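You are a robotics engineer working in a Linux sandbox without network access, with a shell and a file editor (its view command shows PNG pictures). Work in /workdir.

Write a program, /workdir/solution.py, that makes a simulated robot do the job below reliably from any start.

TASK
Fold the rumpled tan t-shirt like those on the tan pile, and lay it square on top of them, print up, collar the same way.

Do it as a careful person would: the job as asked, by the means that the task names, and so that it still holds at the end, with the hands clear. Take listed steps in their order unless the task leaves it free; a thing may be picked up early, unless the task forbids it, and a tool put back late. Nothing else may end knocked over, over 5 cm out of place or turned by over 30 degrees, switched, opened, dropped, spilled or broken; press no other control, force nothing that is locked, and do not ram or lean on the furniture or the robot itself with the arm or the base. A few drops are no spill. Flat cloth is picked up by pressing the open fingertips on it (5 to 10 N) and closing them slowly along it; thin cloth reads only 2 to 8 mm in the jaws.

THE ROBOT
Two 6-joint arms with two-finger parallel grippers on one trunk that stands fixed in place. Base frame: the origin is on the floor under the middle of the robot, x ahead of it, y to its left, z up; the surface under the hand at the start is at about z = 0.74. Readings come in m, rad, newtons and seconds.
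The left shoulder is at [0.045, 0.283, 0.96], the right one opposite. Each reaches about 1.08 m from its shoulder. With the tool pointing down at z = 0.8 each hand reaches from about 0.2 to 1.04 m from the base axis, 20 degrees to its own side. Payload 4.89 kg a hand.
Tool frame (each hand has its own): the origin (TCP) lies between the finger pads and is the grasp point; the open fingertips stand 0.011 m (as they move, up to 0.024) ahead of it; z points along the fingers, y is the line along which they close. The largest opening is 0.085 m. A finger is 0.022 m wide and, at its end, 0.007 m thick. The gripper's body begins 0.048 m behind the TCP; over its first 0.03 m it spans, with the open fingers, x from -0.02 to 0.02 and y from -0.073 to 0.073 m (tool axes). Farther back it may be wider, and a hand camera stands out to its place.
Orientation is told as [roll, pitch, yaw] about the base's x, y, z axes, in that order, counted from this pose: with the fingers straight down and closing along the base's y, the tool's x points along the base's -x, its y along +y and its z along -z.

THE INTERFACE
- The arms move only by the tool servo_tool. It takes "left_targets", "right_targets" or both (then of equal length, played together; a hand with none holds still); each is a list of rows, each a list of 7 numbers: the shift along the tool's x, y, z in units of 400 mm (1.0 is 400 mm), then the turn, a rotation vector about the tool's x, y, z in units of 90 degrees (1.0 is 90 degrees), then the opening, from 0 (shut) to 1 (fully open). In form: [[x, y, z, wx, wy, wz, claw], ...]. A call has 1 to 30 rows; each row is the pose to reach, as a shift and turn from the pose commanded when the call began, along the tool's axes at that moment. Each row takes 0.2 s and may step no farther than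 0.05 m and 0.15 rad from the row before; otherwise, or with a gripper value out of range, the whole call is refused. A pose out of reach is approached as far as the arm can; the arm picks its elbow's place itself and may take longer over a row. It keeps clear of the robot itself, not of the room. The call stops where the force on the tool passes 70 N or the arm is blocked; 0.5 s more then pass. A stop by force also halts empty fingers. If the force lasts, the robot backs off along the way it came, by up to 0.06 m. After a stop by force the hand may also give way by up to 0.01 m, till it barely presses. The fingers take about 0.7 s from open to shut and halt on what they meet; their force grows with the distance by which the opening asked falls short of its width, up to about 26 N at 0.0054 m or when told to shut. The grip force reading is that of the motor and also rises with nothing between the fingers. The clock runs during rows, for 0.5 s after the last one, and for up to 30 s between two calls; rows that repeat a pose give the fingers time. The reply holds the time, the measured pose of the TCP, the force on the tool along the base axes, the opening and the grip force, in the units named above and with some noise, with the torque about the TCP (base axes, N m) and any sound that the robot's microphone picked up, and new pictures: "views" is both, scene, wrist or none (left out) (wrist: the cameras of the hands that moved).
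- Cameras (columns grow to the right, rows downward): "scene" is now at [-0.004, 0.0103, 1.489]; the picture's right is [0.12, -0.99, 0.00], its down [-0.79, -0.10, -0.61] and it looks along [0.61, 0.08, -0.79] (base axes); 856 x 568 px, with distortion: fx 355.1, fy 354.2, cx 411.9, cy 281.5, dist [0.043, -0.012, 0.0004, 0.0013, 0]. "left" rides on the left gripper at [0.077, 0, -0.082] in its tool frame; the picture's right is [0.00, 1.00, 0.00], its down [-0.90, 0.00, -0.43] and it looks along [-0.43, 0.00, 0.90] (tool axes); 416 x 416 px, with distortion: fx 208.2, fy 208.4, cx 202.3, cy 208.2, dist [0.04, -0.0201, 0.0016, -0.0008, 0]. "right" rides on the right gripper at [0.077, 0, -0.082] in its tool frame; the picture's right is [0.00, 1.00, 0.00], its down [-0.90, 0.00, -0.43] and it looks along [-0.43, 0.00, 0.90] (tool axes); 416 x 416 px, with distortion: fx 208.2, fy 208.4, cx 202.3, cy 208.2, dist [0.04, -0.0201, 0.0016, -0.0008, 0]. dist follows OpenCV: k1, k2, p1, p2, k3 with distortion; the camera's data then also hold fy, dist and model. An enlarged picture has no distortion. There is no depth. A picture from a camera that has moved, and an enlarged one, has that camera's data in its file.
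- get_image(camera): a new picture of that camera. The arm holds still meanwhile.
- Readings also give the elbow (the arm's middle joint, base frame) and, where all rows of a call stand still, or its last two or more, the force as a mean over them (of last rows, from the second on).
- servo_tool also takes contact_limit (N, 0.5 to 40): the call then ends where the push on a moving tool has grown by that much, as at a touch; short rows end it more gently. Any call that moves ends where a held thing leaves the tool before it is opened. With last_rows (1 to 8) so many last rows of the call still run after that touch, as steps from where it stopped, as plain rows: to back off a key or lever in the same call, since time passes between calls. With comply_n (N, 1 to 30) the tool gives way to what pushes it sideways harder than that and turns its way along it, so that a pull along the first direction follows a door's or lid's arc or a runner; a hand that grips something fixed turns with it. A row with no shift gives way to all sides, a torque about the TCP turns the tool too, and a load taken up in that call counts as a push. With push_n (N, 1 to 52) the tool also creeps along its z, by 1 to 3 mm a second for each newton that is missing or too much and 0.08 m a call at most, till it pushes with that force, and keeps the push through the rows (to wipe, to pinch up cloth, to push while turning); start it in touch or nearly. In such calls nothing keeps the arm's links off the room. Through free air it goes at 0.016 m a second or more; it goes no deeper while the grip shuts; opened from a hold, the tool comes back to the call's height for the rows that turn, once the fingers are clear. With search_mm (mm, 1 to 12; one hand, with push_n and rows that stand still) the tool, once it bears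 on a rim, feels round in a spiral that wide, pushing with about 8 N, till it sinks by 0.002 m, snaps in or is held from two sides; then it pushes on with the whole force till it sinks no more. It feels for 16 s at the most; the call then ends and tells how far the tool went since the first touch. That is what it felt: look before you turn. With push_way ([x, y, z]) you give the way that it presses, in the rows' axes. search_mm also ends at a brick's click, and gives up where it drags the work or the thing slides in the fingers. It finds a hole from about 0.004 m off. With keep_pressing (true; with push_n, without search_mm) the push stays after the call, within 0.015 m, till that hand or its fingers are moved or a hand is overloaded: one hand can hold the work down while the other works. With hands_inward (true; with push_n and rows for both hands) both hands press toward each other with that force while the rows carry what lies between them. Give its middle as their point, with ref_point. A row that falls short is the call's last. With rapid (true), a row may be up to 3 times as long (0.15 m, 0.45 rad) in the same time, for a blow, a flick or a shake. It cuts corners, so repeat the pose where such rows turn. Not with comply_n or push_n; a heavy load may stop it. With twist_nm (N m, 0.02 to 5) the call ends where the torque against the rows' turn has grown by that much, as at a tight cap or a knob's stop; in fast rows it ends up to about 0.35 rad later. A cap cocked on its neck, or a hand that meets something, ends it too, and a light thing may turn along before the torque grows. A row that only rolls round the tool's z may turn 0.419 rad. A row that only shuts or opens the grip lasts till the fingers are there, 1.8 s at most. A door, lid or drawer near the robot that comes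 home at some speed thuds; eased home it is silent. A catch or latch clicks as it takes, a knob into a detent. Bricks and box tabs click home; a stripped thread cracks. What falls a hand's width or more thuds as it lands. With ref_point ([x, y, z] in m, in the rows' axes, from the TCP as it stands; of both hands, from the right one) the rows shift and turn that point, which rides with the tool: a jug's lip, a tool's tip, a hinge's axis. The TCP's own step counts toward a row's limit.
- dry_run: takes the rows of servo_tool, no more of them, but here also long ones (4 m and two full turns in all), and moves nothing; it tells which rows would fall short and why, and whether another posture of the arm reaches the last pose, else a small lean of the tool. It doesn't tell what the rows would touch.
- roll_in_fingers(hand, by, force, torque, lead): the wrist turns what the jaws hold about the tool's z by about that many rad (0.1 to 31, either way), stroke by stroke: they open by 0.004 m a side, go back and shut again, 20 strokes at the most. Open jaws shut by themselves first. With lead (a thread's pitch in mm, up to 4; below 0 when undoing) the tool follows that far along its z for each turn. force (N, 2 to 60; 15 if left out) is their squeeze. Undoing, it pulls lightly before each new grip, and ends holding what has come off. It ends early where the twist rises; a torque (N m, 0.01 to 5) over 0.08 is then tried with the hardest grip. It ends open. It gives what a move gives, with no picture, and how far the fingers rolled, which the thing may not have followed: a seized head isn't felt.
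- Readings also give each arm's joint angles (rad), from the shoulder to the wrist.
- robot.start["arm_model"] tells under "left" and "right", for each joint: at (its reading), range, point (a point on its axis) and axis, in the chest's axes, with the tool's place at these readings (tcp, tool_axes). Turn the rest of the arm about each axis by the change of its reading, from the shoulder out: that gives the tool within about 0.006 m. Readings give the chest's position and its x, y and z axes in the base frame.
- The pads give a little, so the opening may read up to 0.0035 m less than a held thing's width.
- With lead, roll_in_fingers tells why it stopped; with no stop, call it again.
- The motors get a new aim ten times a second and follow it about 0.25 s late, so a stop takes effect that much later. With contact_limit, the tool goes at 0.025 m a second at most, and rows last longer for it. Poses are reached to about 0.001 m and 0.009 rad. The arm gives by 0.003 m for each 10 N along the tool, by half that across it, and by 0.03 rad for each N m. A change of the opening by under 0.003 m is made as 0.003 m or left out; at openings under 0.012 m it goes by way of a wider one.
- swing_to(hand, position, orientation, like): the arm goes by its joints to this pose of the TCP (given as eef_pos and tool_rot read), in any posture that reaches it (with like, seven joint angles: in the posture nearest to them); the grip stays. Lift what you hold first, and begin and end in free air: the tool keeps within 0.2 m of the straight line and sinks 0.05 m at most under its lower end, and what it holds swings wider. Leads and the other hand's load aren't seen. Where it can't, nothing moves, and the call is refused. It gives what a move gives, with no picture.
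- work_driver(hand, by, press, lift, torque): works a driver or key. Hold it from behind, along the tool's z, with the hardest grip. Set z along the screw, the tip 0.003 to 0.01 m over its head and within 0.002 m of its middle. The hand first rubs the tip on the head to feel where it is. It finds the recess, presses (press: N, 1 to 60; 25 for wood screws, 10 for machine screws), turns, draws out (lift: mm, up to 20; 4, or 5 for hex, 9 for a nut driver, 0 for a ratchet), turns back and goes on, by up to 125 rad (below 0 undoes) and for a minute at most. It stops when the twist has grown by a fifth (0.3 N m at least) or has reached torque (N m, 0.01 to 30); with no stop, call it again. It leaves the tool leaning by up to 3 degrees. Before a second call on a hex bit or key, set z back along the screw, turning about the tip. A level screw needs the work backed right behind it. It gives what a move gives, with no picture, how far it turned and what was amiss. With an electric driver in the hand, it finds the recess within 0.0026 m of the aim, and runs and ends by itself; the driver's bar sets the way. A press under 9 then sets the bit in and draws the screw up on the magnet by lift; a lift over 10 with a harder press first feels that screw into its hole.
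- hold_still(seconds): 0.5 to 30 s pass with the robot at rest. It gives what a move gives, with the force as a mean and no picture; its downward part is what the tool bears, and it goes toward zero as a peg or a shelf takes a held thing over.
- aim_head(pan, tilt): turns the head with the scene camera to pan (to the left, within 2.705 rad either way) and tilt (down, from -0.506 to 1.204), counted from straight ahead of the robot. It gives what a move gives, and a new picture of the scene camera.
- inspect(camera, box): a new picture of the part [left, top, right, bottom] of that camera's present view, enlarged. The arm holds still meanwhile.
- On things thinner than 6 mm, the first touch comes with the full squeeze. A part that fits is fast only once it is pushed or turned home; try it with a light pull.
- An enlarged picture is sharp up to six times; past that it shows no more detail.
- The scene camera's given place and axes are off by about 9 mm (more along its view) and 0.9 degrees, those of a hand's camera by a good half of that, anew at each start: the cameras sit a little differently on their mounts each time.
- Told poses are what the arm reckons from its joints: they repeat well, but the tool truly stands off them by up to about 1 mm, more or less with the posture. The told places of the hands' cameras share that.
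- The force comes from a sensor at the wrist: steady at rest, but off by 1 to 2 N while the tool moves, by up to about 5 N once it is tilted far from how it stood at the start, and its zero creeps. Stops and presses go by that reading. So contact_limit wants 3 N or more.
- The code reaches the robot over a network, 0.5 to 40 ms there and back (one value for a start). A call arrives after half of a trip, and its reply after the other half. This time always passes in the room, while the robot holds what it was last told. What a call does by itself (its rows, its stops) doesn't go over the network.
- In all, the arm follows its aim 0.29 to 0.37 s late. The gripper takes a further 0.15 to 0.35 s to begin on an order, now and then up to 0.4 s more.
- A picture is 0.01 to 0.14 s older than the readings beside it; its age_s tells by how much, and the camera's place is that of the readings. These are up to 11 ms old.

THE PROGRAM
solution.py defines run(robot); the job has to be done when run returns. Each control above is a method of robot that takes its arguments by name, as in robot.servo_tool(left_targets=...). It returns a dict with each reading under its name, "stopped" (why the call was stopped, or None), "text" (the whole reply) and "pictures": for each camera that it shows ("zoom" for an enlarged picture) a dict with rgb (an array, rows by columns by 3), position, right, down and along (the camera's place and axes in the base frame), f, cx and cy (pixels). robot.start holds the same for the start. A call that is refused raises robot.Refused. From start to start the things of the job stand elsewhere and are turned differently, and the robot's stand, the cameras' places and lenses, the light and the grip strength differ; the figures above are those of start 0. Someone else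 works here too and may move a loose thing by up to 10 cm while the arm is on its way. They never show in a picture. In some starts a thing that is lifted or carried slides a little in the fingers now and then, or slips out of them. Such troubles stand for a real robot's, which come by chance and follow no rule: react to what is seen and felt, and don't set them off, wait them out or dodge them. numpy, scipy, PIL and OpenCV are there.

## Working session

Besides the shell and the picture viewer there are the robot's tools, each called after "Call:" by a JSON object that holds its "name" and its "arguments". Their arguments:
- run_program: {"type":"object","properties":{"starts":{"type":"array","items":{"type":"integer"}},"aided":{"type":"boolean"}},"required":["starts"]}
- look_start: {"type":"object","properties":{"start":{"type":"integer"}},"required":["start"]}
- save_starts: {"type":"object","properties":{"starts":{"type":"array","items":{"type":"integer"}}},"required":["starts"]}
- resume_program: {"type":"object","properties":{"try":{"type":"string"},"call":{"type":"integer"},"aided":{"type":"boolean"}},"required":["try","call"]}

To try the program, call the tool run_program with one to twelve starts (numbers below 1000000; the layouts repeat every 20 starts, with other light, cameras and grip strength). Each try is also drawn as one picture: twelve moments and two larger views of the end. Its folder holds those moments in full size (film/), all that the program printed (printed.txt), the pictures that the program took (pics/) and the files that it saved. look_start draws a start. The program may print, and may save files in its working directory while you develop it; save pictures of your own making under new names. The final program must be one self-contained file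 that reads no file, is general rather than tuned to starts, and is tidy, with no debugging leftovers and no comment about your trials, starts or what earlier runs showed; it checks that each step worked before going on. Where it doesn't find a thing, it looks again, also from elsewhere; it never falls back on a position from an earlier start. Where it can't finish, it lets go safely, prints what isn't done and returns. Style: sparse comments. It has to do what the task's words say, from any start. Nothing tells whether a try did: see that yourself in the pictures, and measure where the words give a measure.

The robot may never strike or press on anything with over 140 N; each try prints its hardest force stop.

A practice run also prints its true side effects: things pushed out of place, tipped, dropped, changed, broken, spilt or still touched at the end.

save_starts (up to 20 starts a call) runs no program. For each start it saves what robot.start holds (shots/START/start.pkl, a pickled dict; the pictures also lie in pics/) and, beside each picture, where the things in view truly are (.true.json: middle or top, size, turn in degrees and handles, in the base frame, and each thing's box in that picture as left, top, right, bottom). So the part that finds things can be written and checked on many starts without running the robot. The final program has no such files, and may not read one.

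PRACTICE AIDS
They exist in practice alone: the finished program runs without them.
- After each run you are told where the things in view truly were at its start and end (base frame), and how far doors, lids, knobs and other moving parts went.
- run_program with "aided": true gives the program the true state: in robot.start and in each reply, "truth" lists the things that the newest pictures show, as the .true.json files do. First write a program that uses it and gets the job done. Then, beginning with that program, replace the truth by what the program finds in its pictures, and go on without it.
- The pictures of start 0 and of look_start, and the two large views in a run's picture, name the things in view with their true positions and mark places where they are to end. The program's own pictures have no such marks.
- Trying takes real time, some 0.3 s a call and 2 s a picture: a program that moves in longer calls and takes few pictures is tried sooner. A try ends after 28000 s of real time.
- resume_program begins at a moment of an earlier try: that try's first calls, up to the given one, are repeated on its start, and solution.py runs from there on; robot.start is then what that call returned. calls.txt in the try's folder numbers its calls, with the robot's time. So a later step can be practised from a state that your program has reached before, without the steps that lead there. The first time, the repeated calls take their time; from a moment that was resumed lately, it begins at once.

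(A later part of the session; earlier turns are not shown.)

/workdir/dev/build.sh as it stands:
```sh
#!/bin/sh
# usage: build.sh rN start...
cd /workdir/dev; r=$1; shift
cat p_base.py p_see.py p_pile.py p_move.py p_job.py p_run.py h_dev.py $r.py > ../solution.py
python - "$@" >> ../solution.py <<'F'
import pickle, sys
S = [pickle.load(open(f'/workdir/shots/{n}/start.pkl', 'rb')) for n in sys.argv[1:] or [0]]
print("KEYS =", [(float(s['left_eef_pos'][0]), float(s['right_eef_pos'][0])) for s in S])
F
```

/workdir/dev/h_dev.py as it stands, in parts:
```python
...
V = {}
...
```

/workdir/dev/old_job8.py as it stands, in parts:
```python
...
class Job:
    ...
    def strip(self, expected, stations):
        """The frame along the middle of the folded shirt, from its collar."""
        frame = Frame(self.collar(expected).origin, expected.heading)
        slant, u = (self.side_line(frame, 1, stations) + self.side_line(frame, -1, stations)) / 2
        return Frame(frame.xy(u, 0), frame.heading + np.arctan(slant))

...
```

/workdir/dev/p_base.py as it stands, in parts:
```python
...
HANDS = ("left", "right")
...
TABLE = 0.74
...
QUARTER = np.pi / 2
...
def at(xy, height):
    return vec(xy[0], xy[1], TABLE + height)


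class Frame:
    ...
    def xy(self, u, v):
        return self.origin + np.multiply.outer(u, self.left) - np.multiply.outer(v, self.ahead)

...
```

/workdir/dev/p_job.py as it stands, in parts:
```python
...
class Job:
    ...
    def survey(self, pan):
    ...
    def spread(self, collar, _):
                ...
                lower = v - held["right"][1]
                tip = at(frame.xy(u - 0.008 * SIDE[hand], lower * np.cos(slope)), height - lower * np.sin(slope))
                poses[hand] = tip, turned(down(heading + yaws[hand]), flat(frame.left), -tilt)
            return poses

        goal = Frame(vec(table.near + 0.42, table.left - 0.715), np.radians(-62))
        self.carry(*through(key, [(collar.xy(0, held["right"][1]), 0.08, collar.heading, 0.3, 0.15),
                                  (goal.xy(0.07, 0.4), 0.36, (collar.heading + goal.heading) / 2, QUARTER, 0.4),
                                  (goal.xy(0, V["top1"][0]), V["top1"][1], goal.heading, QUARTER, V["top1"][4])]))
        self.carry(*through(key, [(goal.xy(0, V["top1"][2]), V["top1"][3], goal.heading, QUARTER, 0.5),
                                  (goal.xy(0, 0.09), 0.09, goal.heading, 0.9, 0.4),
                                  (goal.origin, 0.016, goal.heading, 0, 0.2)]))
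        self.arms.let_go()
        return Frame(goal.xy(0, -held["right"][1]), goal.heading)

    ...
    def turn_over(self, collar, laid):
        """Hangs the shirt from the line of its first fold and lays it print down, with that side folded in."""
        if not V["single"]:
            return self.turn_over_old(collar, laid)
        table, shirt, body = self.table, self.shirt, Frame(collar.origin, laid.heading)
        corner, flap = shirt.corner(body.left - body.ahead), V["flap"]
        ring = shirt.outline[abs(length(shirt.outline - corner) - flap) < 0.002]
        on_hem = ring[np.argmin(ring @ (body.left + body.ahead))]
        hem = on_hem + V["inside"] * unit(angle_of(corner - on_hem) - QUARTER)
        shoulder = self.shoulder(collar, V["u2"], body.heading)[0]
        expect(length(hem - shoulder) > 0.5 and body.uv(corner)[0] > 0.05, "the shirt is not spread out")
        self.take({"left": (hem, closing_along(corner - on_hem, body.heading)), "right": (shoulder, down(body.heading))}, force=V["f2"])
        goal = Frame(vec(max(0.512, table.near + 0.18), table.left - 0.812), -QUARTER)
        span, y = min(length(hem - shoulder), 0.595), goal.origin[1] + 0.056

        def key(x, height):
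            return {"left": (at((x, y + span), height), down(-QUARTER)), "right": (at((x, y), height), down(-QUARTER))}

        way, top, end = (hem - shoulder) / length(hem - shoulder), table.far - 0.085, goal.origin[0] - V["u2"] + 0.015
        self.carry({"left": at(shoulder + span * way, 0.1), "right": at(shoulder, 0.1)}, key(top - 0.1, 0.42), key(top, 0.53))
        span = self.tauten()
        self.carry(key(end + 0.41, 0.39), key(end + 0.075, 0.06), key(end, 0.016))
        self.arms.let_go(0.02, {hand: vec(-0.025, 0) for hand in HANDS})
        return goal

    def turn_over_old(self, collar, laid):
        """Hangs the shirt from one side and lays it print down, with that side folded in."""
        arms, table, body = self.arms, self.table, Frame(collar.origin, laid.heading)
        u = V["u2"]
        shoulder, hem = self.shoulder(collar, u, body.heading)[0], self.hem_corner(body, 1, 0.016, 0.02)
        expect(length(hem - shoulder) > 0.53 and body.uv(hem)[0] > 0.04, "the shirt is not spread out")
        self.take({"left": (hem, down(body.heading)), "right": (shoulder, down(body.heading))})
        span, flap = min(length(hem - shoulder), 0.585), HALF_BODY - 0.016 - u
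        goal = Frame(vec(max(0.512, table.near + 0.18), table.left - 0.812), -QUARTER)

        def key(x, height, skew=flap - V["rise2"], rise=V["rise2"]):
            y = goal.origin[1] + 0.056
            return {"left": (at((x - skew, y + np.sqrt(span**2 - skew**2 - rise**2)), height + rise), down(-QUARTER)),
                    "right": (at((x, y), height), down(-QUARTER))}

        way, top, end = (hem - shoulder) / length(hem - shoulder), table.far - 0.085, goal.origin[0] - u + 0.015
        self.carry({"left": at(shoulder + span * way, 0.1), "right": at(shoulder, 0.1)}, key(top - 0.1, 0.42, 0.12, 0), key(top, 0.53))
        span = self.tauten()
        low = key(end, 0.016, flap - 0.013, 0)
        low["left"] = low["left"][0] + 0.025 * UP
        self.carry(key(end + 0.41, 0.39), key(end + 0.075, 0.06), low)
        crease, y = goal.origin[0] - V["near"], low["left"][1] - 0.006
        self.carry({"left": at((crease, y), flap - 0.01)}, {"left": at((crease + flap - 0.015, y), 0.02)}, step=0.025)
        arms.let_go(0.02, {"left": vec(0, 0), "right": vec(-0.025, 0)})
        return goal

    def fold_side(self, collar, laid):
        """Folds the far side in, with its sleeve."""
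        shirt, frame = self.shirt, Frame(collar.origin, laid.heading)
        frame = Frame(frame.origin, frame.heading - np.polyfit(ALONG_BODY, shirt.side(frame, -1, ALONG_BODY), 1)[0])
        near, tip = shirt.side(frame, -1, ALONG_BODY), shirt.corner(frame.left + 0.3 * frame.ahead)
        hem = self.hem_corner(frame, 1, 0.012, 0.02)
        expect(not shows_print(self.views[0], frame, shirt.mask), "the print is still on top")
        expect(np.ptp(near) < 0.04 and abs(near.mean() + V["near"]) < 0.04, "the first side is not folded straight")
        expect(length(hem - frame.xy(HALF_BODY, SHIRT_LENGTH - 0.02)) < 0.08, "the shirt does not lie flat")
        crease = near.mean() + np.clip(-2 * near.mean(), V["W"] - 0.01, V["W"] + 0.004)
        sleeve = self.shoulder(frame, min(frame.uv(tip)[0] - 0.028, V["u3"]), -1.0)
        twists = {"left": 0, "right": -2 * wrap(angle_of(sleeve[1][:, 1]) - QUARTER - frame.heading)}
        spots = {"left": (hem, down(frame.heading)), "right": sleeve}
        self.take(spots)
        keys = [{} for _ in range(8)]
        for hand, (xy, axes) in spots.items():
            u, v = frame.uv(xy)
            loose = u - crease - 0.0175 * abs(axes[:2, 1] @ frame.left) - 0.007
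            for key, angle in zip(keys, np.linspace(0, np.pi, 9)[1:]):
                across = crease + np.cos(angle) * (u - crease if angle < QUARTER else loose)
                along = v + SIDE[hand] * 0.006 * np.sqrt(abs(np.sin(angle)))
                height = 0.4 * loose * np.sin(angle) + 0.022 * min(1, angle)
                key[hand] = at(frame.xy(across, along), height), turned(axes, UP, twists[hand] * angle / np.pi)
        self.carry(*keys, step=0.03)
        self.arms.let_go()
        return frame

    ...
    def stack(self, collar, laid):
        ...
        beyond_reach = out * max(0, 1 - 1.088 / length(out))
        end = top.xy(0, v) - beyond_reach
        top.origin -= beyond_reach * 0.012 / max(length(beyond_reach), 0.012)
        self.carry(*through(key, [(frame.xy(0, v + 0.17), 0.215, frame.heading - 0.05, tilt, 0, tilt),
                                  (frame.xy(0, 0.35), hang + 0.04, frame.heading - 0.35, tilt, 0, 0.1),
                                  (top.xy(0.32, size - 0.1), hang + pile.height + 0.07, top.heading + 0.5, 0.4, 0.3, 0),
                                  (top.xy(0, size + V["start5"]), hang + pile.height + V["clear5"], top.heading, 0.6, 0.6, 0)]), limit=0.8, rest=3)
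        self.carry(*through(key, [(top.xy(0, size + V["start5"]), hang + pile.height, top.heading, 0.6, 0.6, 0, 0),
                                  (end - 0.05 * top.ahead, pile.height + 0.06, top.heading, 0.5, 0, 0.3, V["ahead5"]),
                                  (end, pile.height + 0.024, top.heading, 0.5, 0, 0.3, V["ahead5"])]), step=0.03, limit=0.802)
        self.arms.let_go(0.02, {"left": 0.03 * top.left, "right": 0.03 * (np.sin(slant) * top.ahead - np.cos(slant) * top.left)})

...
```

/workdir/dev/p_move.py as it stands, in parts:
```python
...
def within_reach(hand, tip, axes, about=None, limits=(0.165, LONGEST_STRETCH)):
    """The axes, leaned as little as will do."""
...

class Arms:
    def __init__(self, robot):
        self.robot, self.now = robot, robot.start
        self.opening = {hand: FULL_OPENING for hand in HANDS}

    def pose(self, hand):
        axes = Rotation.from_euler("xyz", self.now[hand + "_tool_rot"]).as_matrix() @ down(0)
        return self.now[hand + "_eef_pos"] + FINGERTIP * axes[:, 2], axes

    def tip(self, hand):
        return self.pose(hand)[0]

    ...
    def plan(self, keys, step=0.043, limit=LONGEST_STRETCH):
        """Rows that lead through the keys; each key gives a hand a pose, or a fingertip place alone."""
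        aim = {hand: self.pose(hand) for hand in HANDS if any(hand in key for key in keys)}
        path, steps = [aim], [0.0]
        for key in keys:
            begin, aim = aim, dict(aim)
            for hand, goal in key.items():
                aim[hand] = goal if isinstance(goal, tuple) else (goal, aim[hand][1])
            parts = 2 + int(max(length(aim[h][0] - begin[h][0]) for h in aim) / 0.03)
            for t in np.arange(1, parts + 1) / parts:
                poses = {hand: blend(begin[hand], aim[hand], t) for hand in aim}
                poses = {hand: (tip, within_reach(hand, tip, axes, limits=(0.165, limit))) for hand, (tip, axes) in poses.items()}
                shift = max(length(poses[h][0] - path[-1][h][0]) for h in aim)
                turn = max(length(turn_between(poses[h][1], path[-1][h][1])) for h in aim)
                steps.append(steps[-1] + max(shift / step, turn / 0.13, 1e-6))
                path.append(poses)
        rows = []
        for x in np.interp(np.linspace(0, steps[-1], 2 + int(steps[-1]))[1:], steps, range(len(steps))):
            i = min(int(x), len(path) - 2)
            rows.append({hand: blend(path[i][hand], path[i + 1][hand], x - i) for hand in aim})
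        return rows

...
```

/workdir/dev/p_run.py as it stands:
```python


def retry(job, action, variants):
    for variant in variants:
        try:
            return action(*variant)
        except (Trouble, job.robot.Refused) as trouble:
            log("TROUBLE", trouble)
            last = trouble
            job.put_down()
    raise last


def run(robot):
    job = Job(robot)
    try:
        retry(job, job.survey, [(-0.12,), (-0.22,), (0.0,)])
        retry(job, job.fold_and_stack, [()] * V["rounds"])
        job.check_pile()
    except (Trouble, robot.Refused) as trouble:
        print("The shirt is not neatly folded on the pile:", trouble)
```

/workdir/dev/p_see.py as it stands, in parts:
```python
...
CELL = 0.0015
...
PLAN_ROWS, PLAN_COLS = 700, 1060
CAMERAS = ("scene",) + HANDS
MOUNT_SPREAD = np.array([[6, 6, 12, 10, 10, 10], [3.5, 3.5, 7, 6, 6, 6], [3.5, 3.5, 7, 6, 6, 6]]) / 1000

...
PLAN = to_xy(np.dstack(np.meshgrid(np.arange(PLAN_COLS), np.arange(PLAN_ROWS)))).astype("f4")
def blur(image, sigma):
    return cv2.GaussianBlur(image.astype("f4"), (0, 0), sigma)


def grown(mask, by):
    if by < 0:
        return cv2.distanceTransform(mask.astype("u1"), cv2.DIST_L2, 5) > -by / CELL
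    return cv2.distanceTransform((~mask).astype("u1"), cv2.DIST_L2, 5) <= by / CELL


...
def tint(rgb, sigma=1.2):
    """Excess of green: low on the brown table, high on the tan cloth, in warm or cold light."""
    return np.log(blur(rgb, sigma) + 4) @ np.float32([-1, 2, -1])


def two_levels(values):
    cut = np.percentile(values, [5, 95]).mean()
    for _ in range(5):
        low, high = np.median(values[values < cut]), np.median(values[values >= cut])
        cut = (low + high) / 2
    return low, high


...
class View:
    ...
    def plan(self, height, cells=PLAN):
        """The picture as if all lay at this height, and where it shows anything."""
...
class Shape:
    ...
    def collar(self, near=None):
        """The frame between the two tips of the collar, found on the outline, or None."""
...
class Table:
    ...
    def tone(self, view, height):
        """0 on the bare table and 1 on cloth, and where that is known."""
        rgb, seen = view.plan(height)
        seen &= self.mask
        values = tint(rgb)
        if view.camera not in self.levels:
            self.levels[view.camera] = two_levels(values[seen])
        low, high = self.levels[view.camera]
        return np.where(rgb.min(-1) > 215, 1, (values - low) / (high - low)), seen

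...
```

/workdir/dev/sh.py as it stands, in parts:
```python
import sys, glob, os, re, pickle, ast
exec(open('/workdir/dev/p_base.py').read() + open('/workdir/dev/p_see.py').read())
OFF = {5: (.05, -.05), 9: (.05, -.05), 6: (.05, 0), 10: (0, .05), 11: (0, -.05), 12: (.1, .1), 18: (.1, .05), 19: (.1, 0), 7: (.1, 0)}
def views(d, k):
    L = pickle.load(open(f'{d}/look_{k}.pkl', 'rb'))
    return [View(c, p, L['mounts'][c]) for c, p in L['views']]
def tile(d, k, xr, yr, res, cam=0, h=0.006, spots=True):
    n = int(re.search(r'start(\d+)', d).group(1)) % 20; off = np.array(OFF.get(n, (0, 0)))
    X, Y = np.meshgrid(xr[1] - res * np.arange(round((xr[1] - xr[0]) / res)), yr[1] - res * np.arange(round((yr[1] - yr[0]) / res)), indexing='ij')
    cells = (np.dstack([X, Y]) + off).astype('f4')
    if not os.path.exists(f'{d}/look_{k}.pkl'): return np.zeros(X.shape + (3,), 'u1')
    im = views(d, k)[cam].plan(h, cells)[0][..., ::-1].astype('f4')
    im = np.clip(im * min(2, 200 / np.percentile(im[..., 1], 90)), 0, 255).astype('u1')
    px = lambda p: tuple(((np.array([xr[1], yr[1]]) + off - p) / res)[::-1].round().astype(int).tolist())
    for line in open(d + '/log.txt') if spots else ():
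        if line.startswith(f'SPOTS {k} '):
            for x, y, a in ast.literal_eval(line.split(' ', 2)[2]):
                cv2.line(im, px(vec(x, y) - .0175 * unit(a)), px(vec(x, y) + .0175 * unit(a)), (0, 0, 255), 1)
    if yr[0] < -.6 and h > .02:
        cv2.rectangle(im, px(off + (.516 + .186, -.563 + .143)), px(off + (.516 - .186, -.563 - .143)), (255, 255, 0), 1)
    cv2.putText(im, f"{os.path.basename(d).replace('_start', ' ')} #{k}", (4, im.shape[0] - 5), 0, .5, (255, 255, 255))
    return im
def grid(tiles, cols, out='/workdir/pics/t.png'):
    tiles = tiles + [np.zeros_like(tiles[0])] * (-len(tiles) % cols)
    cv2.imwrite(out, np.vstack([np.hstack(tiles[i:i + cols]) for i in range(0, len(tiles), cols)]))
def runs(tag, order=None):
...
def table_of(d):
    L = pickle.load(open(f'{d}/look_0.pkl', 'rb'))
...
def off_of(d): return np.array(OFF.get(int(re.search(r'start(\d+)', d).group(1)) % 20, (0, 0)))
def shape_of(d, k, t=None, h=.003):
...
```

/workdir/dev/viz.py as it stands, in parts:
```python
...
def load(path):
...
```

View /workdir/pics/t.png

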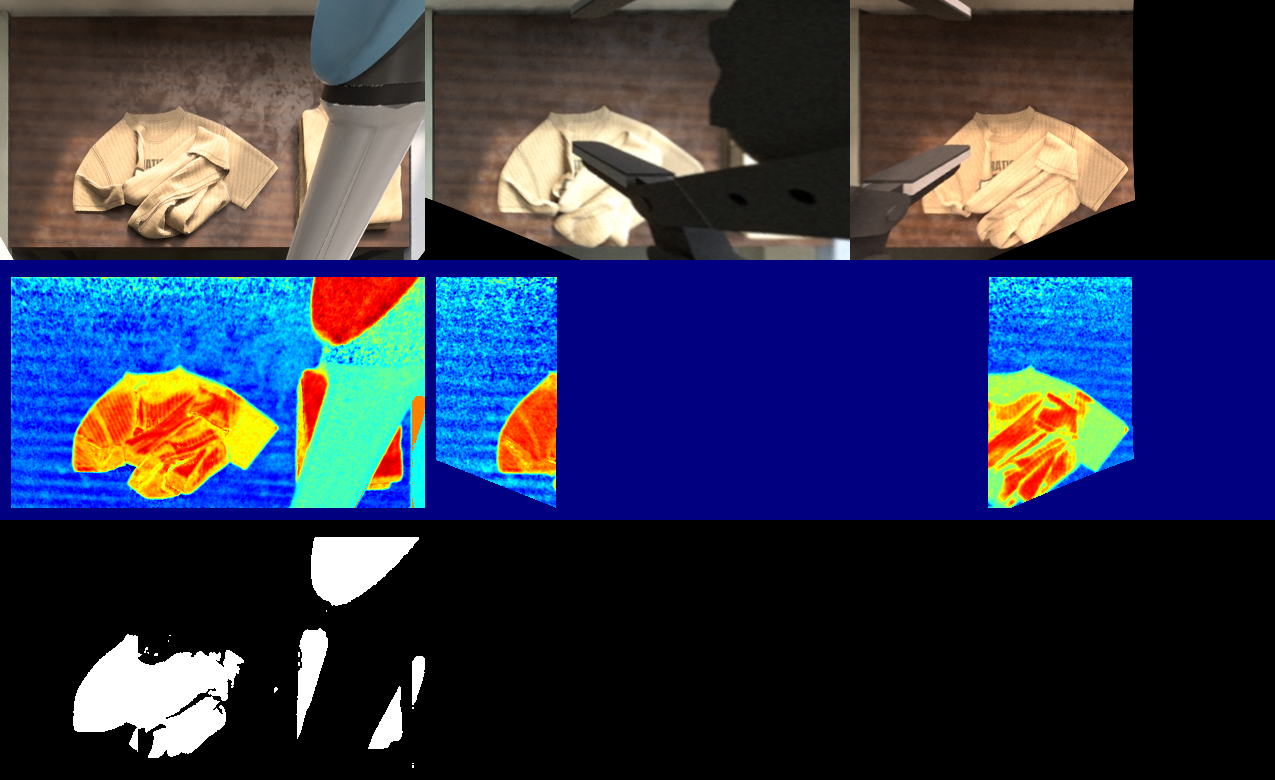

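```bash
cd /workdir; cat > /tmp/a.py <<'F'
exec(open('/workdir/dev/sh.py').read())
def log(*a): pass
for d in runs('010')+runs('012'):
    if not os.path.exists(d+'/look_2.pkl') and '63' not in d: continue
    t=table_of(d); o=off_of(d); out=[]
    k=2 if os.path.exists(d+'/look_2.pkl') else 1
    S=[View(c,p,pickle.load(open(f'{d}/look_0.pkl','rb'))['mounts'][c]) for c,p in pickle.load(open(f'{d}/survey.pkl','rb'))]
    for cam,v0 in zip(CAMERAS,S):
        rgb,seen=v0.plan(.02); seen&=t.mask; val=tint(rgb)
        lv=two_levels(val[seen&(blur(rgb,1.2).max(-1)<235)])
        v=[v for v in views(d,k) if v.camera==cam][0]
        rgb,seen=v.plan(.003); seen&=t.mask&(PLAN[...,1]>-.38+o[1]); val=tint(rgb); lo,hi=t.levels[cam]
        c=blur(val,3)>lv[0]+.5*(lv[1]-lv[0]); inn=grown(c,-.008)&seen; out_=~grown(c,.008)&grown(c,.04)&seen
        n=lambda x:(x-lo)/(hi-lo)
        out.append(f'{lo:+.2f} {hi:.2f}>{lv[1]:.2f} c{n(np.percentile(val[inn],2)):.2f} t{n(np.percentile(val[out_],99)):.2f} s{(rgb.max(-1)>240)[inn].mean():.2f}')
    print(d[-2:],' | '.join(out))
F
python /tmp/a.py
```

```text
40 -0.09 0.07>0.07 c0.88 t0.59 s0.01 | -0.12 0.05>0.05 c0.91 t0.53 s0.00 | -0.11 0.07>0.07 c0.91 t0.55 s0.00
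41 -0.08 0.07>0.07 c0.91 t0.40 s0.07 | -0.12 0.06>0.06 c0.92 t0.33 s0.00 | -0.12 0.05>0.05 c0.91 t0.39 s0.00
42 -0.11 0.05>0.04 c0.91 t0.33 s0.19 | -0.11 0.06>0.06 c0.93 t0.28 s0.40 | -0.12 0.06>0.05 c0.90 t0.46 s0.34
43 -0.08 0.06>0.06 c0.82 t0.71 s0.00 | -0.07 0.08>0.08 c0.94 t0.37 s0.00 | -0.11 0.06>0.06 c0.82 t0.48 s0.11
44 -0.06 0.10>0.10 c0.88 t0.32 s0.00 | -0.07 0.10>0.10 c0.94 t0.22 s0.00 | -0.07 0.10>0.10 c0.93 t0.25 s0.00
46 -0.13 0.04>0.04 c0.84 t0.36 s0.00 | -0.10 0.06>0.06 c0.93 t0.31 s0.00 | -0.10 0.07>0.07 c0.86 t0.42 s0.00
48 -0.11 0.06>0.05 c0.85 t0.30 s0.41 | -0.10 0.07>0.07 c0.89 t0.30 s0.00 | -0.12 0.06>0.06 c0.88 t0.32 s0.65
51 -0.05 0.09>0.09 c0.85 t0.53 s0.04 | -0.14 0.03>0.03 c0.86 t0.68 s0.01 | -0.11 0.06>0.06 c0.91 t0.54 s0.39
59 -0.03 0.13>0.13 c0.80 t0.66 s0.00 | -0.07 0.11>0.11 c0.84 t0.59 s0.00 | -0.06 0.11>0.11 c0.85 t0.38 s0.11
60 -0.10 0.05>0.05 c0.84 t0.57 s0.00 | -0.11 0.05>0.05 c0.93 t0.43 s0.00 | -0.14 0.04>0.04 c0.92 t0.37 s0.00
61 -0.15 0.02>0.02 c0.87 t0.66 s0.01 | -0.12 0.06>0.06 c0.89 t0.59 s0.09 | -0.14 0.04>0.04 c0.85 t0.72 s0.00
62 -0.08 0.08>0.08 c0.88 t0.43 s0.01 | -0.06 0.11>0.11 c0.93 t0.39 s0.03 | -0.10 0.08>0.08 c0.87 t0.67 s0.02
63 -0.07 0.11>0.03 c0.60 t0.30 s0.31 | -0.06 0.13>0.11 c0.77 t0.47 s0.59 | -0.10 0.18>0.06 c0.52 t0.35 s0.43
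64 -0.09 0.07>0.07 c0.90 t0.44 s0.00 | -0.09 0.07>0.07 c0.94 t0.41 s0.00 | -0.12 0.06>0.06 c0.91 t0.46 s0.00
65 -0.09 0.07>0.07 c0.90 t0.38 s0.00 | -0.10 0.06>0.06 c0.91 t0.38 s0.00 | -0.13 0.04>0.04 c0.89 t0.37 s0.00
68 -0.07 0.09>0.09 c0.88 t0.39 s0.01 | -0.09 0.09>0.08 c0.77 t0.48 s0.60 | -0.07 0.10>0.09 c0.87 t0.58 s0.00
70 -0.09 0.06>0.06 c0.88 t0.37 s0.31 | -0.14 0.04>0.04 c0.90 t0.48 s0.01 | -0.13 0.05>0.05 c0.91 t0.41 s0.49
72 -0.04 0.11>0.11 c0.88 t0.40 s0.03 | -0.08 0.09>0.09 c0.90 t0.47 s0.16 | -0.07 0.11>0.11 c0.86 t0.51 s0.04
73 -0.11 0.05>0.04 c0.90 t0.57 s0.00 | -0.12 0.05>0.05 c0.93 t0.55 s0.02 | -0.14 0.04>0.04 c0.88 t0.70 s0.00
75 -0.05 0.10>0.10 c0.89 t0.37 s0.18 | -0.11 0.07>0.07 c0.87 t0.54 s0.01 | -0.10 0.08>0.08 c0.87 t0.52 s0.00
79 -0.02 0.12>0.12 c0.88 t0.54 s0.02 | -0.07 0.10>0.10 c0.90 t0.52 s0.00 | -0.07 0.10>0.10 c0.92 t0.39 s0.00
```

```bash
cd /workdir; cp dev/p_job.py dev/old_job10.py; python - <<'F'
import re
p='/workdir/dev/p_job.py'; s=open(p).read()
a=s.index('    def turn_over_old'); b=s.index('    def fold_side')
s=s[:a]+s[b:]
s=s.replace('''        if not V["single"]:
            return self.turn_over_old(collar, laid)
''','')
s=s.replace('(goal.xy(0, V["top1"][0]), V["top1"][1], goal.heading, QUARTER, V["top1"][4])','(goal.xy(0, 0.66), 0.73, goal.heading, QUARTER, 0.5)')
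s=s.replace('(goal.xy(0, V["top1"][2]), V["top1"][3], goal.heading, QUARTER, 0.5)','(goal.xy(0, 0.56), 0.63, goal.heading, QUARTER, 0.5)')
open(p,'w').write(s)
p='/workdir/dev/p_see.py'; s=open(p).read()
s=s.replace('''            self.levels[view.camera] = two_levels(values[seen])
        low, high = self.levels[view.camera]
        return np.where(rgb.min(-1) > 215, 1, (values - low) / (high - low)), seen''','''            low, high = two_levels(values[seen & (rgb.max(-1) < 235)])
            self.levels[view.camera] = low, np.clip(high - low, *CLOTH_CONTRAST)
        low, contrast = self.levels[view.camera]
        return np.where(rgb.min(-1) > 215, 1, (values - low) / contrast), seen''')
s=s.replace('CAMERAS = ("scene",) + HANDS\n','CLOTH_CONTRAST = 0.14, 0.18\nCAMERAS = ("scene",) + HANDS\n')
open(p,'w').write(s)
p='/workdir/dev/p_move.py'; s=open(p).read()
s=s.replace('''class Arms:''','''def off_the_table(tip, axes):
    """The pose, raised if the body of a leaning gripper would touch the table."""
    return at(tip, max(tip[2] - TABLE, 0.008 + abs(axes[2]) @ (0.02, 0.075, -0.071))), axes


class Arms:''')
s=s.replace('poses = {hand: (tip, within_reach(hand, tip, axes, limits=(0.165, limit))) for hand, (tip, axes) in poses.items()}','poses = {hand: off_the_table(tip, within_reach(hand, tip, axes, limits=(0.165, limit))) for hand, (tip, axes) in poses.items()}')
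open(p,'w').write(s)
F
cat > /tmp/a.py <<'F'
exec(open('/workdir/dev/sh.py').read())
def log(*a): pass
for d in runs('010')+runs('012'):
    t=table_of(d); out=[]
    for k in range(5):
        if not os.path.exists(d+f'/look_{k}.pkl'): continue
        try:
            s=shape_of(d,k,t); c=s.collar(); out.append(f'{s.mask.sum()*CELL**2:.3f} '+(f'{c.heading:+.2f}' if c else 'NONE '))
        except Exception as e: out.append('ERR')
    print(d[-2:],' | '.join(out))
F
python /tmp/a.py
```

```text
40 0.156 -0.04 | 0.241 -1.00 | 0.260 -1.59 | 0.182 -1.58 | 0.091 NONE 
41 0.156 +0.05 | 0.246 -1.01 | 0.266 -1.59 | 0.177 -1.58 | 0.091 -4.65
42 0.157 +0.19 | 0.238 -0.99 | 0.248 -1.63 | 0.165 -1.61 | 0.091 -4.65
43 0.157 +0.11 | 0.252 -0.99 | 0.266 -1.61 | 0.173 -1.58 | 0.093 -4.70
44 0.155 +0.16 | 0.252 -1.00 | 0.256 -1.63 | 0.167 -1.59 | 0.092 -4.65Traceback (most recent call last):
  File "/tmp/a.py", line 4, in <module>
    t=table_of(d); out=[]
  File "<string>", line 30, in table_of
FileNotFoundError: [Errno 2] No such file or directory: '/workdir/runs/010_start45/look_0.pkl'
```

```bash
cd /workdir; sed -i "s/^for d in runs('010')+runs('012'):/for d in [d for d in runs('010')[6:]+runs('012') if os.path.exists(d+'\/look_0.pkl')]:/" /tmp/a.py; python /tmp/a.py
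```

```text
46 0.154 +0.28 | 0.229 -0.99 | 0.254 -1.63 | 0.162 -1.62 | 0.086 -4.71
48 0.157 +0.24 | 0.238 -0.96 | 0.248 -1.63 | 0.164 -1.60 | 0.089 -4.64
50 0.156 +0.25 | 0.231 -1.00
51 0.155 +0.24 | 0.232 -0.98 | 0.261 -1.61 | 0.173 -1.59 | 0.094 +1.57
52 0.155 +0.15
59 0.157 +0.03 | 0.254 -1.02 | 0.254 -1.59 | 0.162 -1.58 | 0.080 -4.68
60 0.155 -0.05 | 0.239 -0.99 | 0.255 -1.58 | 0.175 -1.56 | 0.103 -4.64
61 0.156 +0.04 | 0.242 -0.99 | 0.259 -1.56 | 0.176 -1.56 | 0.096 -4.66
62 0.154 +0.19 | 0.240 -0.99 | 0.256 -1.58 | 0.179 -1.57 | 0.102 -4.69
63 0.158 +0.11 | 0.161 NONE 
64 0.156 +0.17 | 0.242 -1.02 | 0.253 -1.60 | 0.174 -1.59 | 0.100 -4.57
65 0.154 +0.29 | 0.239 -1.01 | 0.264 -1.57 | 0.181 -1.56 | 0.099 +1.46
68 0.155 +0.25 | 0.233 -0.98 | 0.245 -1.53 | 0.182 -1.51 | 0.104 +1.49
70 0.154 +0.25 | 0.240 -1.00 | 0.257 -1.57 | 0.183 -1.54 | 0.100 +1.52
72 0.156 +0.17 | 0.237 -1.00 | 0.262 -1.58 | 0.171 -1.58 | 0.096 -4.66
73 0.157 +0.27 | 0.242 -0.98 | 0.272 -1.63 | 0.174 -1.63 | 0.103 -4.54
75 0.157 +0.11 | 0.258 -1.03 | 0.278 -1.61 | 0.187 -1.61 | 0.105 -4.66
79 0.153 +0.02 | 0.252 -1.00 | 0.249 -1.56 | 0.182 -1.54 | 0.107 -4.70
```

Call:
{"name": "save_starts", "arguments": {"starts": [80,81,82,83,84,85,86,87,88,89,90,91,92,93,94,95,96,97,98,99]}}

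```text
shots/80: start.pkl, pics/000_scene.true.json, pics/000_right.true.json, pics/000_left.true.json
shots/81: start.pkl, pics/000_scene.true.json, pics/000_right.true.json, pics/000_left.true.json
shots/82: start.pkl, pics/000_scene.true.json, pics/000_right.true.json, pics/000_left.true.json
shots/83: start.pkl, pics/000_scene.true.json, pics/000_right.true.json, pics/000_left.true.json
shots/84: start.pkl, pics/000_scene.true.json, pics/000_right.true.json, pics/000_left.true.json
shots/85: start.pkl, pics/000_scene.true.json, pics/000_right.true.json, pics/000_left.true.json
shots/86: start.pkl, pics/000_scene.true.json, pics/000_right.true.json, pics/000_left.true.json
shots/87: start.pkl, pics/000_scene.true.json, pics/000_right.true.json, pics/000_left.true.json
shots/88: start.pkl, pics/000_scene.true.json, pics/000_right.true.json, pics/000_left.true.json
shots/89: start.pkl, pics/000_scene.true.json, pics/000_right.true.json, pics/000_left.true.json
shots/90: start.pkl, pics/000_scene.true.json, pics/000_right.true.json, pics/000_left.true.json
shots/91: start.pkl, pics/000_scene.true.json, pics/000_right.true.json, pics/000_left.true.json
shots/92: start.pkl, pics/000_scene.true.json, pics/000_right.true.json, pics/000_left.true.json
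shots/93: start.pkl, pics/000_scene.true.json, pics/000_right.true.json, pics/000_left.true.json
shots/94: start.pkl, pics/000_scene.true.json, pics/000_right.true.json, pics/000_left.true.json
shots/95: start.pkl, pics/000_scene.true.json, pics/000_right.true.json, pics/000_left.true.json
shots/96: start.pkl, pics/000_scene.true.json, pics/000_right.true.json, pics/000_left.true.json
shots/97: start.pkl, pics/000_scene.true.json, pics/000_right.true.json, pics/000_left.true.json
shots/98: start.pkl, pics/000_scene.true.json, pics/000_right.true.json, pics/000_left.true.json
shots/99: start.pkl, pics/000_scene.true.json, pics/000_right.true.json, pics/000_left.true.json
```

```bash
cd /workdir; python - <<'F'
p='/workdir/dev/p_job.py'; s=open(p).read()
s=s.replace('(end - 0.05 * top.ahead, pile.height + 0.06,','(end - V["last5"] * top.ahead, pile.height + 0.07,')
open(p,'w').write(s)
F
cat > dev/r11.py <<'F'


OPTIONS = dict(rounds=1, flap=0.098, inside=0.024, f2=9, u2=0.142, near=0.132, W=0.266, u3=0.31, hem=0.08,
               bite5=0.032, slant5=0.15, scoop=0.18, start5=0.035, clear5=0.055, ahead5=(0.15, 0.15, 0.45, 0.45), last5=(0.055, 0.018))
F
dev/build.sh r11 74 76 77 80 66 67 69 71 78 81 82 83; python dev/fake2.py 0 5 7 2>&1 | tail -12
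```

```text
start 0 [0 0]
The shirt is not neatly folded on the pile: the shirt is not on the pile
  time 158 calls 62
start 5 [ 0.05 -0.05]
  55 attempt/stack n=17 clear 0.120 (4, 0, 1) st 0.457..0.807 q6 2.39 sinq5 0.70 [ 0.64 -0.48  0.81] 61 [ 0.65 -0.72  0.82] 19
  56 grip/stay n=1 clear 0.197 (6, 6, 0) st 0.564..0.807 q6 2.38 sinq5 0.95 [ 0.64 -0.48  0.81] 61 [ 0.65 -0.72  0.82] 19
The shirt is not neatly folded on the pile: the shirt is not on the pile
  time 159 calls 62
start 7 [0.1 0. ]
The shirt is not neatly folded on the pile: the shirt is not on the pile
  time 158 calls 62
```

Call:
{"name": "run_program", "arguments": {"starts": [74,76,77,80,66,67,69,71,78,81,82,83]}}

```text
start 74: the program ran to its end; ended at 211 s after 77 calls; force stops 0; side effects: none; picture: runs/014_start74/film.png
truly, at the start (base frame, m): tan t-shirt middle [0.639, 0.075, 0.751], its own corners (two of the hem, then the upper outer ends) [[0.704, 0.026, 0.764], [0.504, 0.194, 0.763], [0.66, -0.23, 0.741], [0.621, 0.379, 0.741]], the middle of its top edge [0.849, 0.102, 0.742], 46% lying open
truly, at the end (base frame, m): tan t-shirt middle [0.589, -0.51, 0.796], its own corners (two of the hem, then the upper outer ends) [[0.719, -0.488, 0.781], [0.708, -0.543, 0.79], [0.538, -0.551, 0.79], [0.625, -0.548, 0.812]], the middle of its top edge [0.763, -0.515, 0.781], 27% lying open; folded tan t-shirt middle [0.616, -0.513, 0.769], turned -89.0 degrees; folded tan t-shirt middle [0.622, -0.508, 0.749], turned -91.0 degrees

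start 76: the program ran to its end; ended at 214 s after 77 calls; force stops 0; side effects: none; picture: runs/014_start76/film.png
truly, at the start (base frame, m): tan t-shirt middle [0.556, 0.0, 0.751], its own corners (two of the hem, then the upper outer ends) [[0.618, -0.052, 0.764], [0.426, 0.125, 0.763], [0.562, -0.306, 0.741], [0.553, 0.304, 0.741]], the middle of its top edge [0.767, 0.017, 0.742], 46% lying open
truly, at the end (base frame, m): tan t-shirt middle [0.489, -0.558, 0.795], its own corners (two of the hem, then the upper outer ends) [[0.609, -0.534, 0.786], [0.613, -0.61, 0.791], [0.473, -0.598, 0.784], [0.491, -0.552, 0.784]], the middle of its top edge [0.67, -0.558, 0.781], 28% lying open; folded tan t-shirt middle [0.516, -0.563, 0.769], turned -89.0 degrees; folded tan t-shirt middle [0.522, -0.558, 0.749], turned -91.0 degrees; stew carton middle [0.624, 0.659, 0.809], turned -91.0 degrees

start 77: the program ran to its end; ended at 207 s after 77 calls; force stops 0; side effects: none; picture: runs/014_start77/film.png
truly, at the start (base frame, m): tan t-shirt middle [0.564, -0.024, 0.751], its own corners (two of the hem, then the upper outer ends) [[0.628, -0.074, 0.764], [0.431, 0.097, 0.763], [0.58, -0.33, 0.741], [0.552, 0.28, 0.741]], the middle of its top edge [0.775, -0.001, 0.742], 46% lying open; folded tan t-shirt middle [0.516, -0.563, 0.769], turned -89.0 degrees; folded tan t-shirt middle [0.522, -0.558, 0.749], turned -91.0 degrees; stew carton middle [0.624, 0.659, 0.809], turned -91.0 degrees
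truly, at the end (base frame, m): tan t-shirt middle [0.489, -0.56, 0.794], its own corners (two of the hem, then the upper outer ends) [[0.601, -0.524, 0.792], [0.613, -0.613, 0.797], [0.455, -0.637, 0.8], [0.512, -0.574, 0.785]], the middle of its top edge [0.675, -0.567, 0.781], 30% lying open; folded tan t-shirt middle [0.516, -0.563, 0.769], turned -89.0 degrees; folded tan t-shirt middle [0.522, -0.558, 0.749], turned -91.0 degrees

start 80: the program ran to its end; ended at 214 s after 79 calls; force stops 0; side effects: none; picture: runs/014_start80/film.png
truly, at the start (base frame, m): tan t-shirt middle [0.564, 0.019, 0.751], its own corners (two of the hem, then the upper outer ends) [[0.628, -0.031, 0.764], [0.432, 0.141, 0.764], [0.579, -0.287, 0.741], [0.553, 0.323, 0.741]], the middle of its top edge [0.775, 0.041, 0.742], 46% lying open; folded tan t-shirt middle [0.516, -0.563, 0.769], turned -89.0 degrees
truly, at the end (base frame, m): tan t-shirt middle [0.48, -0.544, 0.794], its own corners (two of the hem, then the upper outer ends) [[0.607, -0.522, 0.784], [0.599, -0.597, 0.793], [0.446, -0.599, 0.791], [0.466, -0.529, 0.784]], the middle of its top edge [0.674, -0.556, 0.781], 29% lying open; folded tan t-shirt middle [0.516, -0.563, 0.769], turned -89.0 degrees; folded tan t-shirt middle [0.522, -0.558, 0.749], turned -91.0 degrees
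The shirt is not neatly folded on the pile: the shirt does not lie square on the pile

start 66: the program ran to its end; ended at 211 s after 77 calls; force stops 0; side effects: none; picture: runs/014_start66/film.png
truly, at the start (base frame, m): tan t-shirt middle [0.545, -0.041, 0.751], its own corners (two of the hem, then the upper outer ends) [[0.621, -0.069, 0.764], [0.381, 0.031, 0.763], [0.657, -0.326, 0.741], [0.437, 0.243, 0.741]], the middle of its top edge [0.738, 0.047, 0.742], 46% lying open
truly, at the end (base frame, m): tan t-shirt middle [0.539, -0.565, 0.794], its own corners (two of the hem, then the upper outer ends) [[0.645, -0.541, 0.784], [0.657, -0.611, 0.797], [0.522, -0.62, 0.788], [0.59, -0.593, 0.804]], the middle of its top edge [0.698, -0.562, 0.781], 27% lying open; folded tan t-shirt middle [0.566, -0.563, 0.769], turned -89.0 degrees; folded tan t-shirt middle [0.572, -0.558, 0.749], turned -91.0 degrees; stew carton middle [0.674, 0.659, 0.809], turned -91.0 degrees

start 67: the program ran to its end; ended at 211 s after 78 calls; force stops 0; side effects: none; picture: runs/014_start67/film.png
truly, at the start (base frame, m): tan t-shirt middle [0.661, 0.041, 0.751], its own corners (two of the hem, then the upper outer ends) [[0.722, -0.012, 0.764], [0.535, 0.17, 0.764], [0.66, -0.265, 0.741], [0.665, 0.345, 0.741]], the middle of its top edge [0.873, 0.053, 0.742], 46% lying open; folded tan t-shirt middle [0.616, -0.563, 0.769], turned -89.0 degrees; folded tan t-shirt middle [0.622, -0.558, 0.749], turned -91.0 degrees; stew carton middle [0.724, 0.659, 0.809], turned -91.0 degrees; heater sleeve middle [0.724, 0.706, 0.806], turned -91.0 degrees
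truly, at the end (base frame, m): tan t-shirt middle [0.583, -0.578, 0.793], its own corners (two of the hem, then the upper outer ends) [[0.725, -0.543, 0.791], [0.693, -0.615, 0.789], [0.534, -0.634, 0.788], [0.618, -0.587, 0.784]], the middle of its top edge [0.762, -0.556, 0.781], 29% lying open; folded tan t-shirt middle [0.616, -0.563, 0.769], turned -89.0 degrees; folded tan t-shirt middle [0.622, -0.558, 0.749], turned -91.0 degrees

start 69: the program ran to its end; ended at 210 s after 79 calls; force stops 0; side effects: none; picture: runs/014_start69/film.png
truly, at the start (base frame, m): tan t-shirt middle [0.613, -0.06, 0.751], its own corners (two of the hem, then the upper outer ends) [[0.68, -0.107, 0.764], [0.475, 0.054, 0.764], [0.644, -0.365, 0.741], [0.586, 0.243, 0.741]], the middle of its top edge [0.823, -0.027, 0.742], 46% lying open; stew carton middle [0.674, 0.609, 0.809], turned -91.0 degrees
truly, at the end (base frame, m): tan t-shirt middle [0.535, -0.61, 0.794], its own corners (two of the hem, then the upper outer ends) [[0.669, -0.574, 0.784], [0.655, -0.64, 0.791], [0.498, -0.646, 0.79], [0.517, -0.586, 0.792]], the middle of its top edge [0.709, -0.595, 0.781], 27% lying open; folded tan t-shirt middle [0.566, -0.613, 0.769], turned -89.0 degrees; folded tan t-shirt middle [0.572, -0.608, 0.749], turned -91.0 degrees

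start 71: the program ran to its end; ended at 211 s after 77 calls; force stops 0; side effects: none; picture: runs/014_start71/film.png
truly, at the start (base frame, m): tan t-shirt middle [0.544, -0.002, 0.751], its own corners (two of the hem, then the upper outer ends) [[0.619, -0.032, 0.764], [0.383, 0.077, 0.763], [0.645, -0.291, 0.741], [0.447, 0.286, 0.741]], the middle of its top edge [0.74, 0.079, 0.742], 46% lying open; folded tan t-shirt middle [0.516, -0.613, 0.769], turned -89.0 degrees
truly, at the end (base frame, m): tan t-shirt middle [0.487, -0.611, 0.793], its own corners (two of the hem, then the upper outer ends) [[0.618, -0.583, 0.784], [0.619, -0.682, 0.789], [0.44, -0.689, 0.788], [0.478, -0.554, 0.788]], the middle of its top edge [0.67, -0.599, 0.781], 30% lying open; folded tan t-shirt middle [0.516, -0.613, 0.769], turned -89.0 degrees; folded tan t-shirt middle [0.522, -0.608, 0.749], turned -91.0 degrees

start 78: the program ran to its end; ended at 222 s after 79 calls; force stops 0; side effects: none; picture: runs/014_start78/film.png
truly, at the start (base frame, m): tan t-shirt middle [0.646, 0.019, 0.751], its own corners (two of the hem, then the upper outer ends) [[0.716, -0.022, 0.764], [0.498, 0.12, 0.763], [0.704, -0.282, 0.741], [0.592, 0.318, 0.741]], the middle of its top edge [0.852, 0.071, 0.742], 46% lying open; folded tan t-shirt middle [0.616, -0.513, 0.769], turned -89.0 degrees; folded tan t-shirt middle [0.622, -0.508, 0.749], turned -91.0 degrees
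truly, at the end (base frame, m): tan t-shirt middle [0.588, -0.513, 0.795], its own corners (two of the hem, then the upper outer ends) [[0.719, -0.489, 0.781], [0.694, -0.553, 0.786], [0.556, -0.536, 0.792], [0.637, -0.553, 0.813]], the middle of its top edge [0.764, -0.504, 0.781], 28% lying open; folded tan t-shirt middle [0.616, -0.513, 0.769], turned -89.0 degrees; folded tan t-shirt middle [0.622, -0.508, 0.749], turned -91.0 degrees

start 81: the program ran to its end; ended at 100 s after 37 calls; force stops 0; side effects: none; picture: runs/014_start81/film.png
truly, at the start (base frame, m): tan t-shirt middle [0.557, 0.055, 0.751], its own corners (two of the hem, then the upper outer ends) [[0.625, 0.011, 0.764], [0.414, 0.164, 0.764], [0.6, -0.248, 0.741], [0.518, 0.357, 0.741]], the middle of its top edge [0.765, 0.098, 0.742], 46% lying open; folded tan t-shirt middle [0.516, -0.563, 0.769], turned -89.0 degrees; folded tan t-shirt middle [0.522, -0.558, 0.749], turned -91.0 degrees
truly, at the end (base frame, m): tan t-shirt middle [0.564, -0.065, 0.746], its own corners (two of the hem, then the upper outer ends) [[0.48, 0.303, 0.744], [0.736, 0.241, 0.742], [0.814, -0.216, 0.743], [0.58, -0.22, 0.751]], the middle of its top edge [0.485, -0.325, 0.742], 76% lying open
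The shirt is not neatly folded on the pile: the shirt does not lie flat

start 82: the program ran to its end; ended at 219 s after 78 calls; force stops 0; side effects: none; picture: runs/014_start82/film.png
truly, at the start (base frame, m): tan t-shirt middle [0.482, 0.018, 0.751], its own corners (two of the hem, then the upper outer ends) [[0.555, -0.017, 0.764], [0.324, 0.106, 0.764], [0.567, -0.276, 0.741], [0.4, 0.311, 0.741]], the middle of its top edge [0.682, 0.088, 0.742], 46% lying open
truly, at the end (base frame, m): tan t-shirt middle [0.488, -0.564, 0.795], its own corners (two of the hem, then the upper outer ends) [[0.593, -0.538, 0.785], [0.632, -0.615, 0.791], [0.466, -0.572, 0.784], [0.482, -0.525, 0.785]], the middle of its top edge [0.675, -0.574, 0.781], 29% lying open; folded tan t-shirt middle [0.517, -0.562, 0.769], turned -89.0 degrees; folded tan t-shirt middle [0.522, -0.558, 0.749], turned -91.0 degrees

start 83: the program ran to its end; ended at 207 s after 77 calls; force stops 0; side effects: none; picture: runs/014_start83/film.png
truly, at the start (base frame, m): tan t-shirt middle [0.474, -0.05, 0.751], its own corners (two of the hem, then the upper outer ends) [[0.545, -0.09, 0.764], [0.324, 0.049, 0.764], [0.537, -0.35, 0.741], [0.415, 0.248, 0.741]], the middle of its top edge [0.679, 0.005, 0.742], 46% lying open; folded tan t-shirt middle [0.516, -0.562, 0.769], turned -89.0 degrees; folded tan t-shirt middle [0.522, -0.558, 0.749], turned -91.0 degrees
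truly, at the end (base frame, m): tan t-shirt middle [0.487, -0.551, 0.793], its own corners (two of the hem, then the upper outer ends) [[0.609, -0.534, 0.786], [0.611, -0.59, 0.79], [0.453, -0.597, 0.79], [0.492, -0.539, 0.784]], the middle of its top edge [0.674, -0.555, 0.781], 29% lying open; folded tan t-shirt middle [0.516, -0.562, 0.769], turned -89.0 degrees; folded tan t-shirt middle [0.522, -0.558, 0.749], turned -91.0 degrees; stew carton middle [0.624, 0.659, 0.809], turned -91.0 degrees
```

```bash
cd /workdir; python - <<'F'
exec(open('/workdir/dev/sh.py').read().replace("7: (.1, 0)","7: (.1, 0), 14: (.1, .05)"))
R=runs('014',[74, 76, 77, 80, 66, 67, 69, 71, 78, 81, 82, 83])
grid([tile(d,'end',(0.28,0.74),(-0.79,-0.34),0.0013,cam=1,h=.05) for d in R],4)
grid([tile(d,4,(0.28,0.74),(-0.05,0.48),0.0015,cam=1,h=.012) for d in R],4,'/workdir/pics/t2.png')
for d in R:
    print(d[-2:], *[re.sub(r'np.float64','',re.sub(r'(\.\d\d\d)\d+',r'\1',l.strip()))[:90] for l in open(d+'/log.txt') if re.match('CHECK|HELD|TROUBLE|MISSED',l)],sep=' ')
F
sed -i 's/7: (.1, 0)}/7: (.1, 0), 14: (.1, .05)}/' dev/sh.py
```

```text
74 HELD ((0.103), (0.100)) ((-0.091), (0.090)) size 0.362 CHECK 0.068 0.280 0.344 [ 0.003 -0.006  0.004  0.013] [ 0.015  0.007 -0.009 -0.001]
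76 HELD ((0.103), (0.099)) ((-0.100), (0.094)) size 0.370 CHECK 0.072 0.298 0.352 [-0.001  0.009  0.016  0.007] [0.011 0.004 0.002 0.008]
77 HELD ((0.102), (0.094)) ((-0.108), (0.090)) size 0.364 CHECK 0.058 0.313 0.352 [-0.011  0.016  0.023 -0.005] [0.009 0.003 0.001 0.006]
80 HELD ((0.107), (0.102)) ((-0.100), (0.100)) size 0.373 CHECK 0.060 0.305 0.358 [-0.004  0.015  0.029  0.01 ] [0.012 0.    0.002 0.014]
66 HELD ((0.106), (0.109)) ((-0.102), (0.109)) size 0.361 CHECK 0.060 0.307 0.355 [-0.008  0.008  0.015 -0.002] [0.013 0.007 0.    0.006]
67 HELD ((0.098), (0.106)) ((-0.109), (0.105)) size 0.369 CHECK 0.062 0.303 0.357 [-0.009  0.008 -0.005 -0.022] [0.003 0.014 0.018 0.007]
69 HELD ((0.099), (0.099)) ((-0.101), (0.096)) size 0.365 CHECK 0.076 0.284 0.343 [0.002 0.001 0.004 0.006] [0.017 0.014 0.    0.003]
71 HELD ((0.107), (0.094)) ((-0.119), (0.092)) size 0.363 CHECK 0.068 0.303 0.348 [-0.007  0.006  0.01  -0.003] [ 0.015  0.011 -0.001  0.003]
78 HELD ((0.106), (0.091)) ((-0.093), (0.085)) size 0.359 CHECK 0.064 0.292 0.350 [ 0.006  0.01   0.    -0.003] [ 0.004  0.012  0.004 -0.004]
81 TROUBLE the shirt does not lie flat
82 HELD ((0.109), (0.095)) ((-0.100), (0.092)) size 0.365 CHECK 0.08 0.292 0.340 [-0.008 -0.006  0.002 -0.   ] [ 0.017  0.01  -0.009 -0.002]
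83 HELD ((0.101), (0.092)) ((-0.103), (0.091)) size 0.371 CHECK 0.068 0.293 0.349 [0.004 0.012 0.018 0.01 ] [ 0.012  0.007 -0.002  0.004]
```

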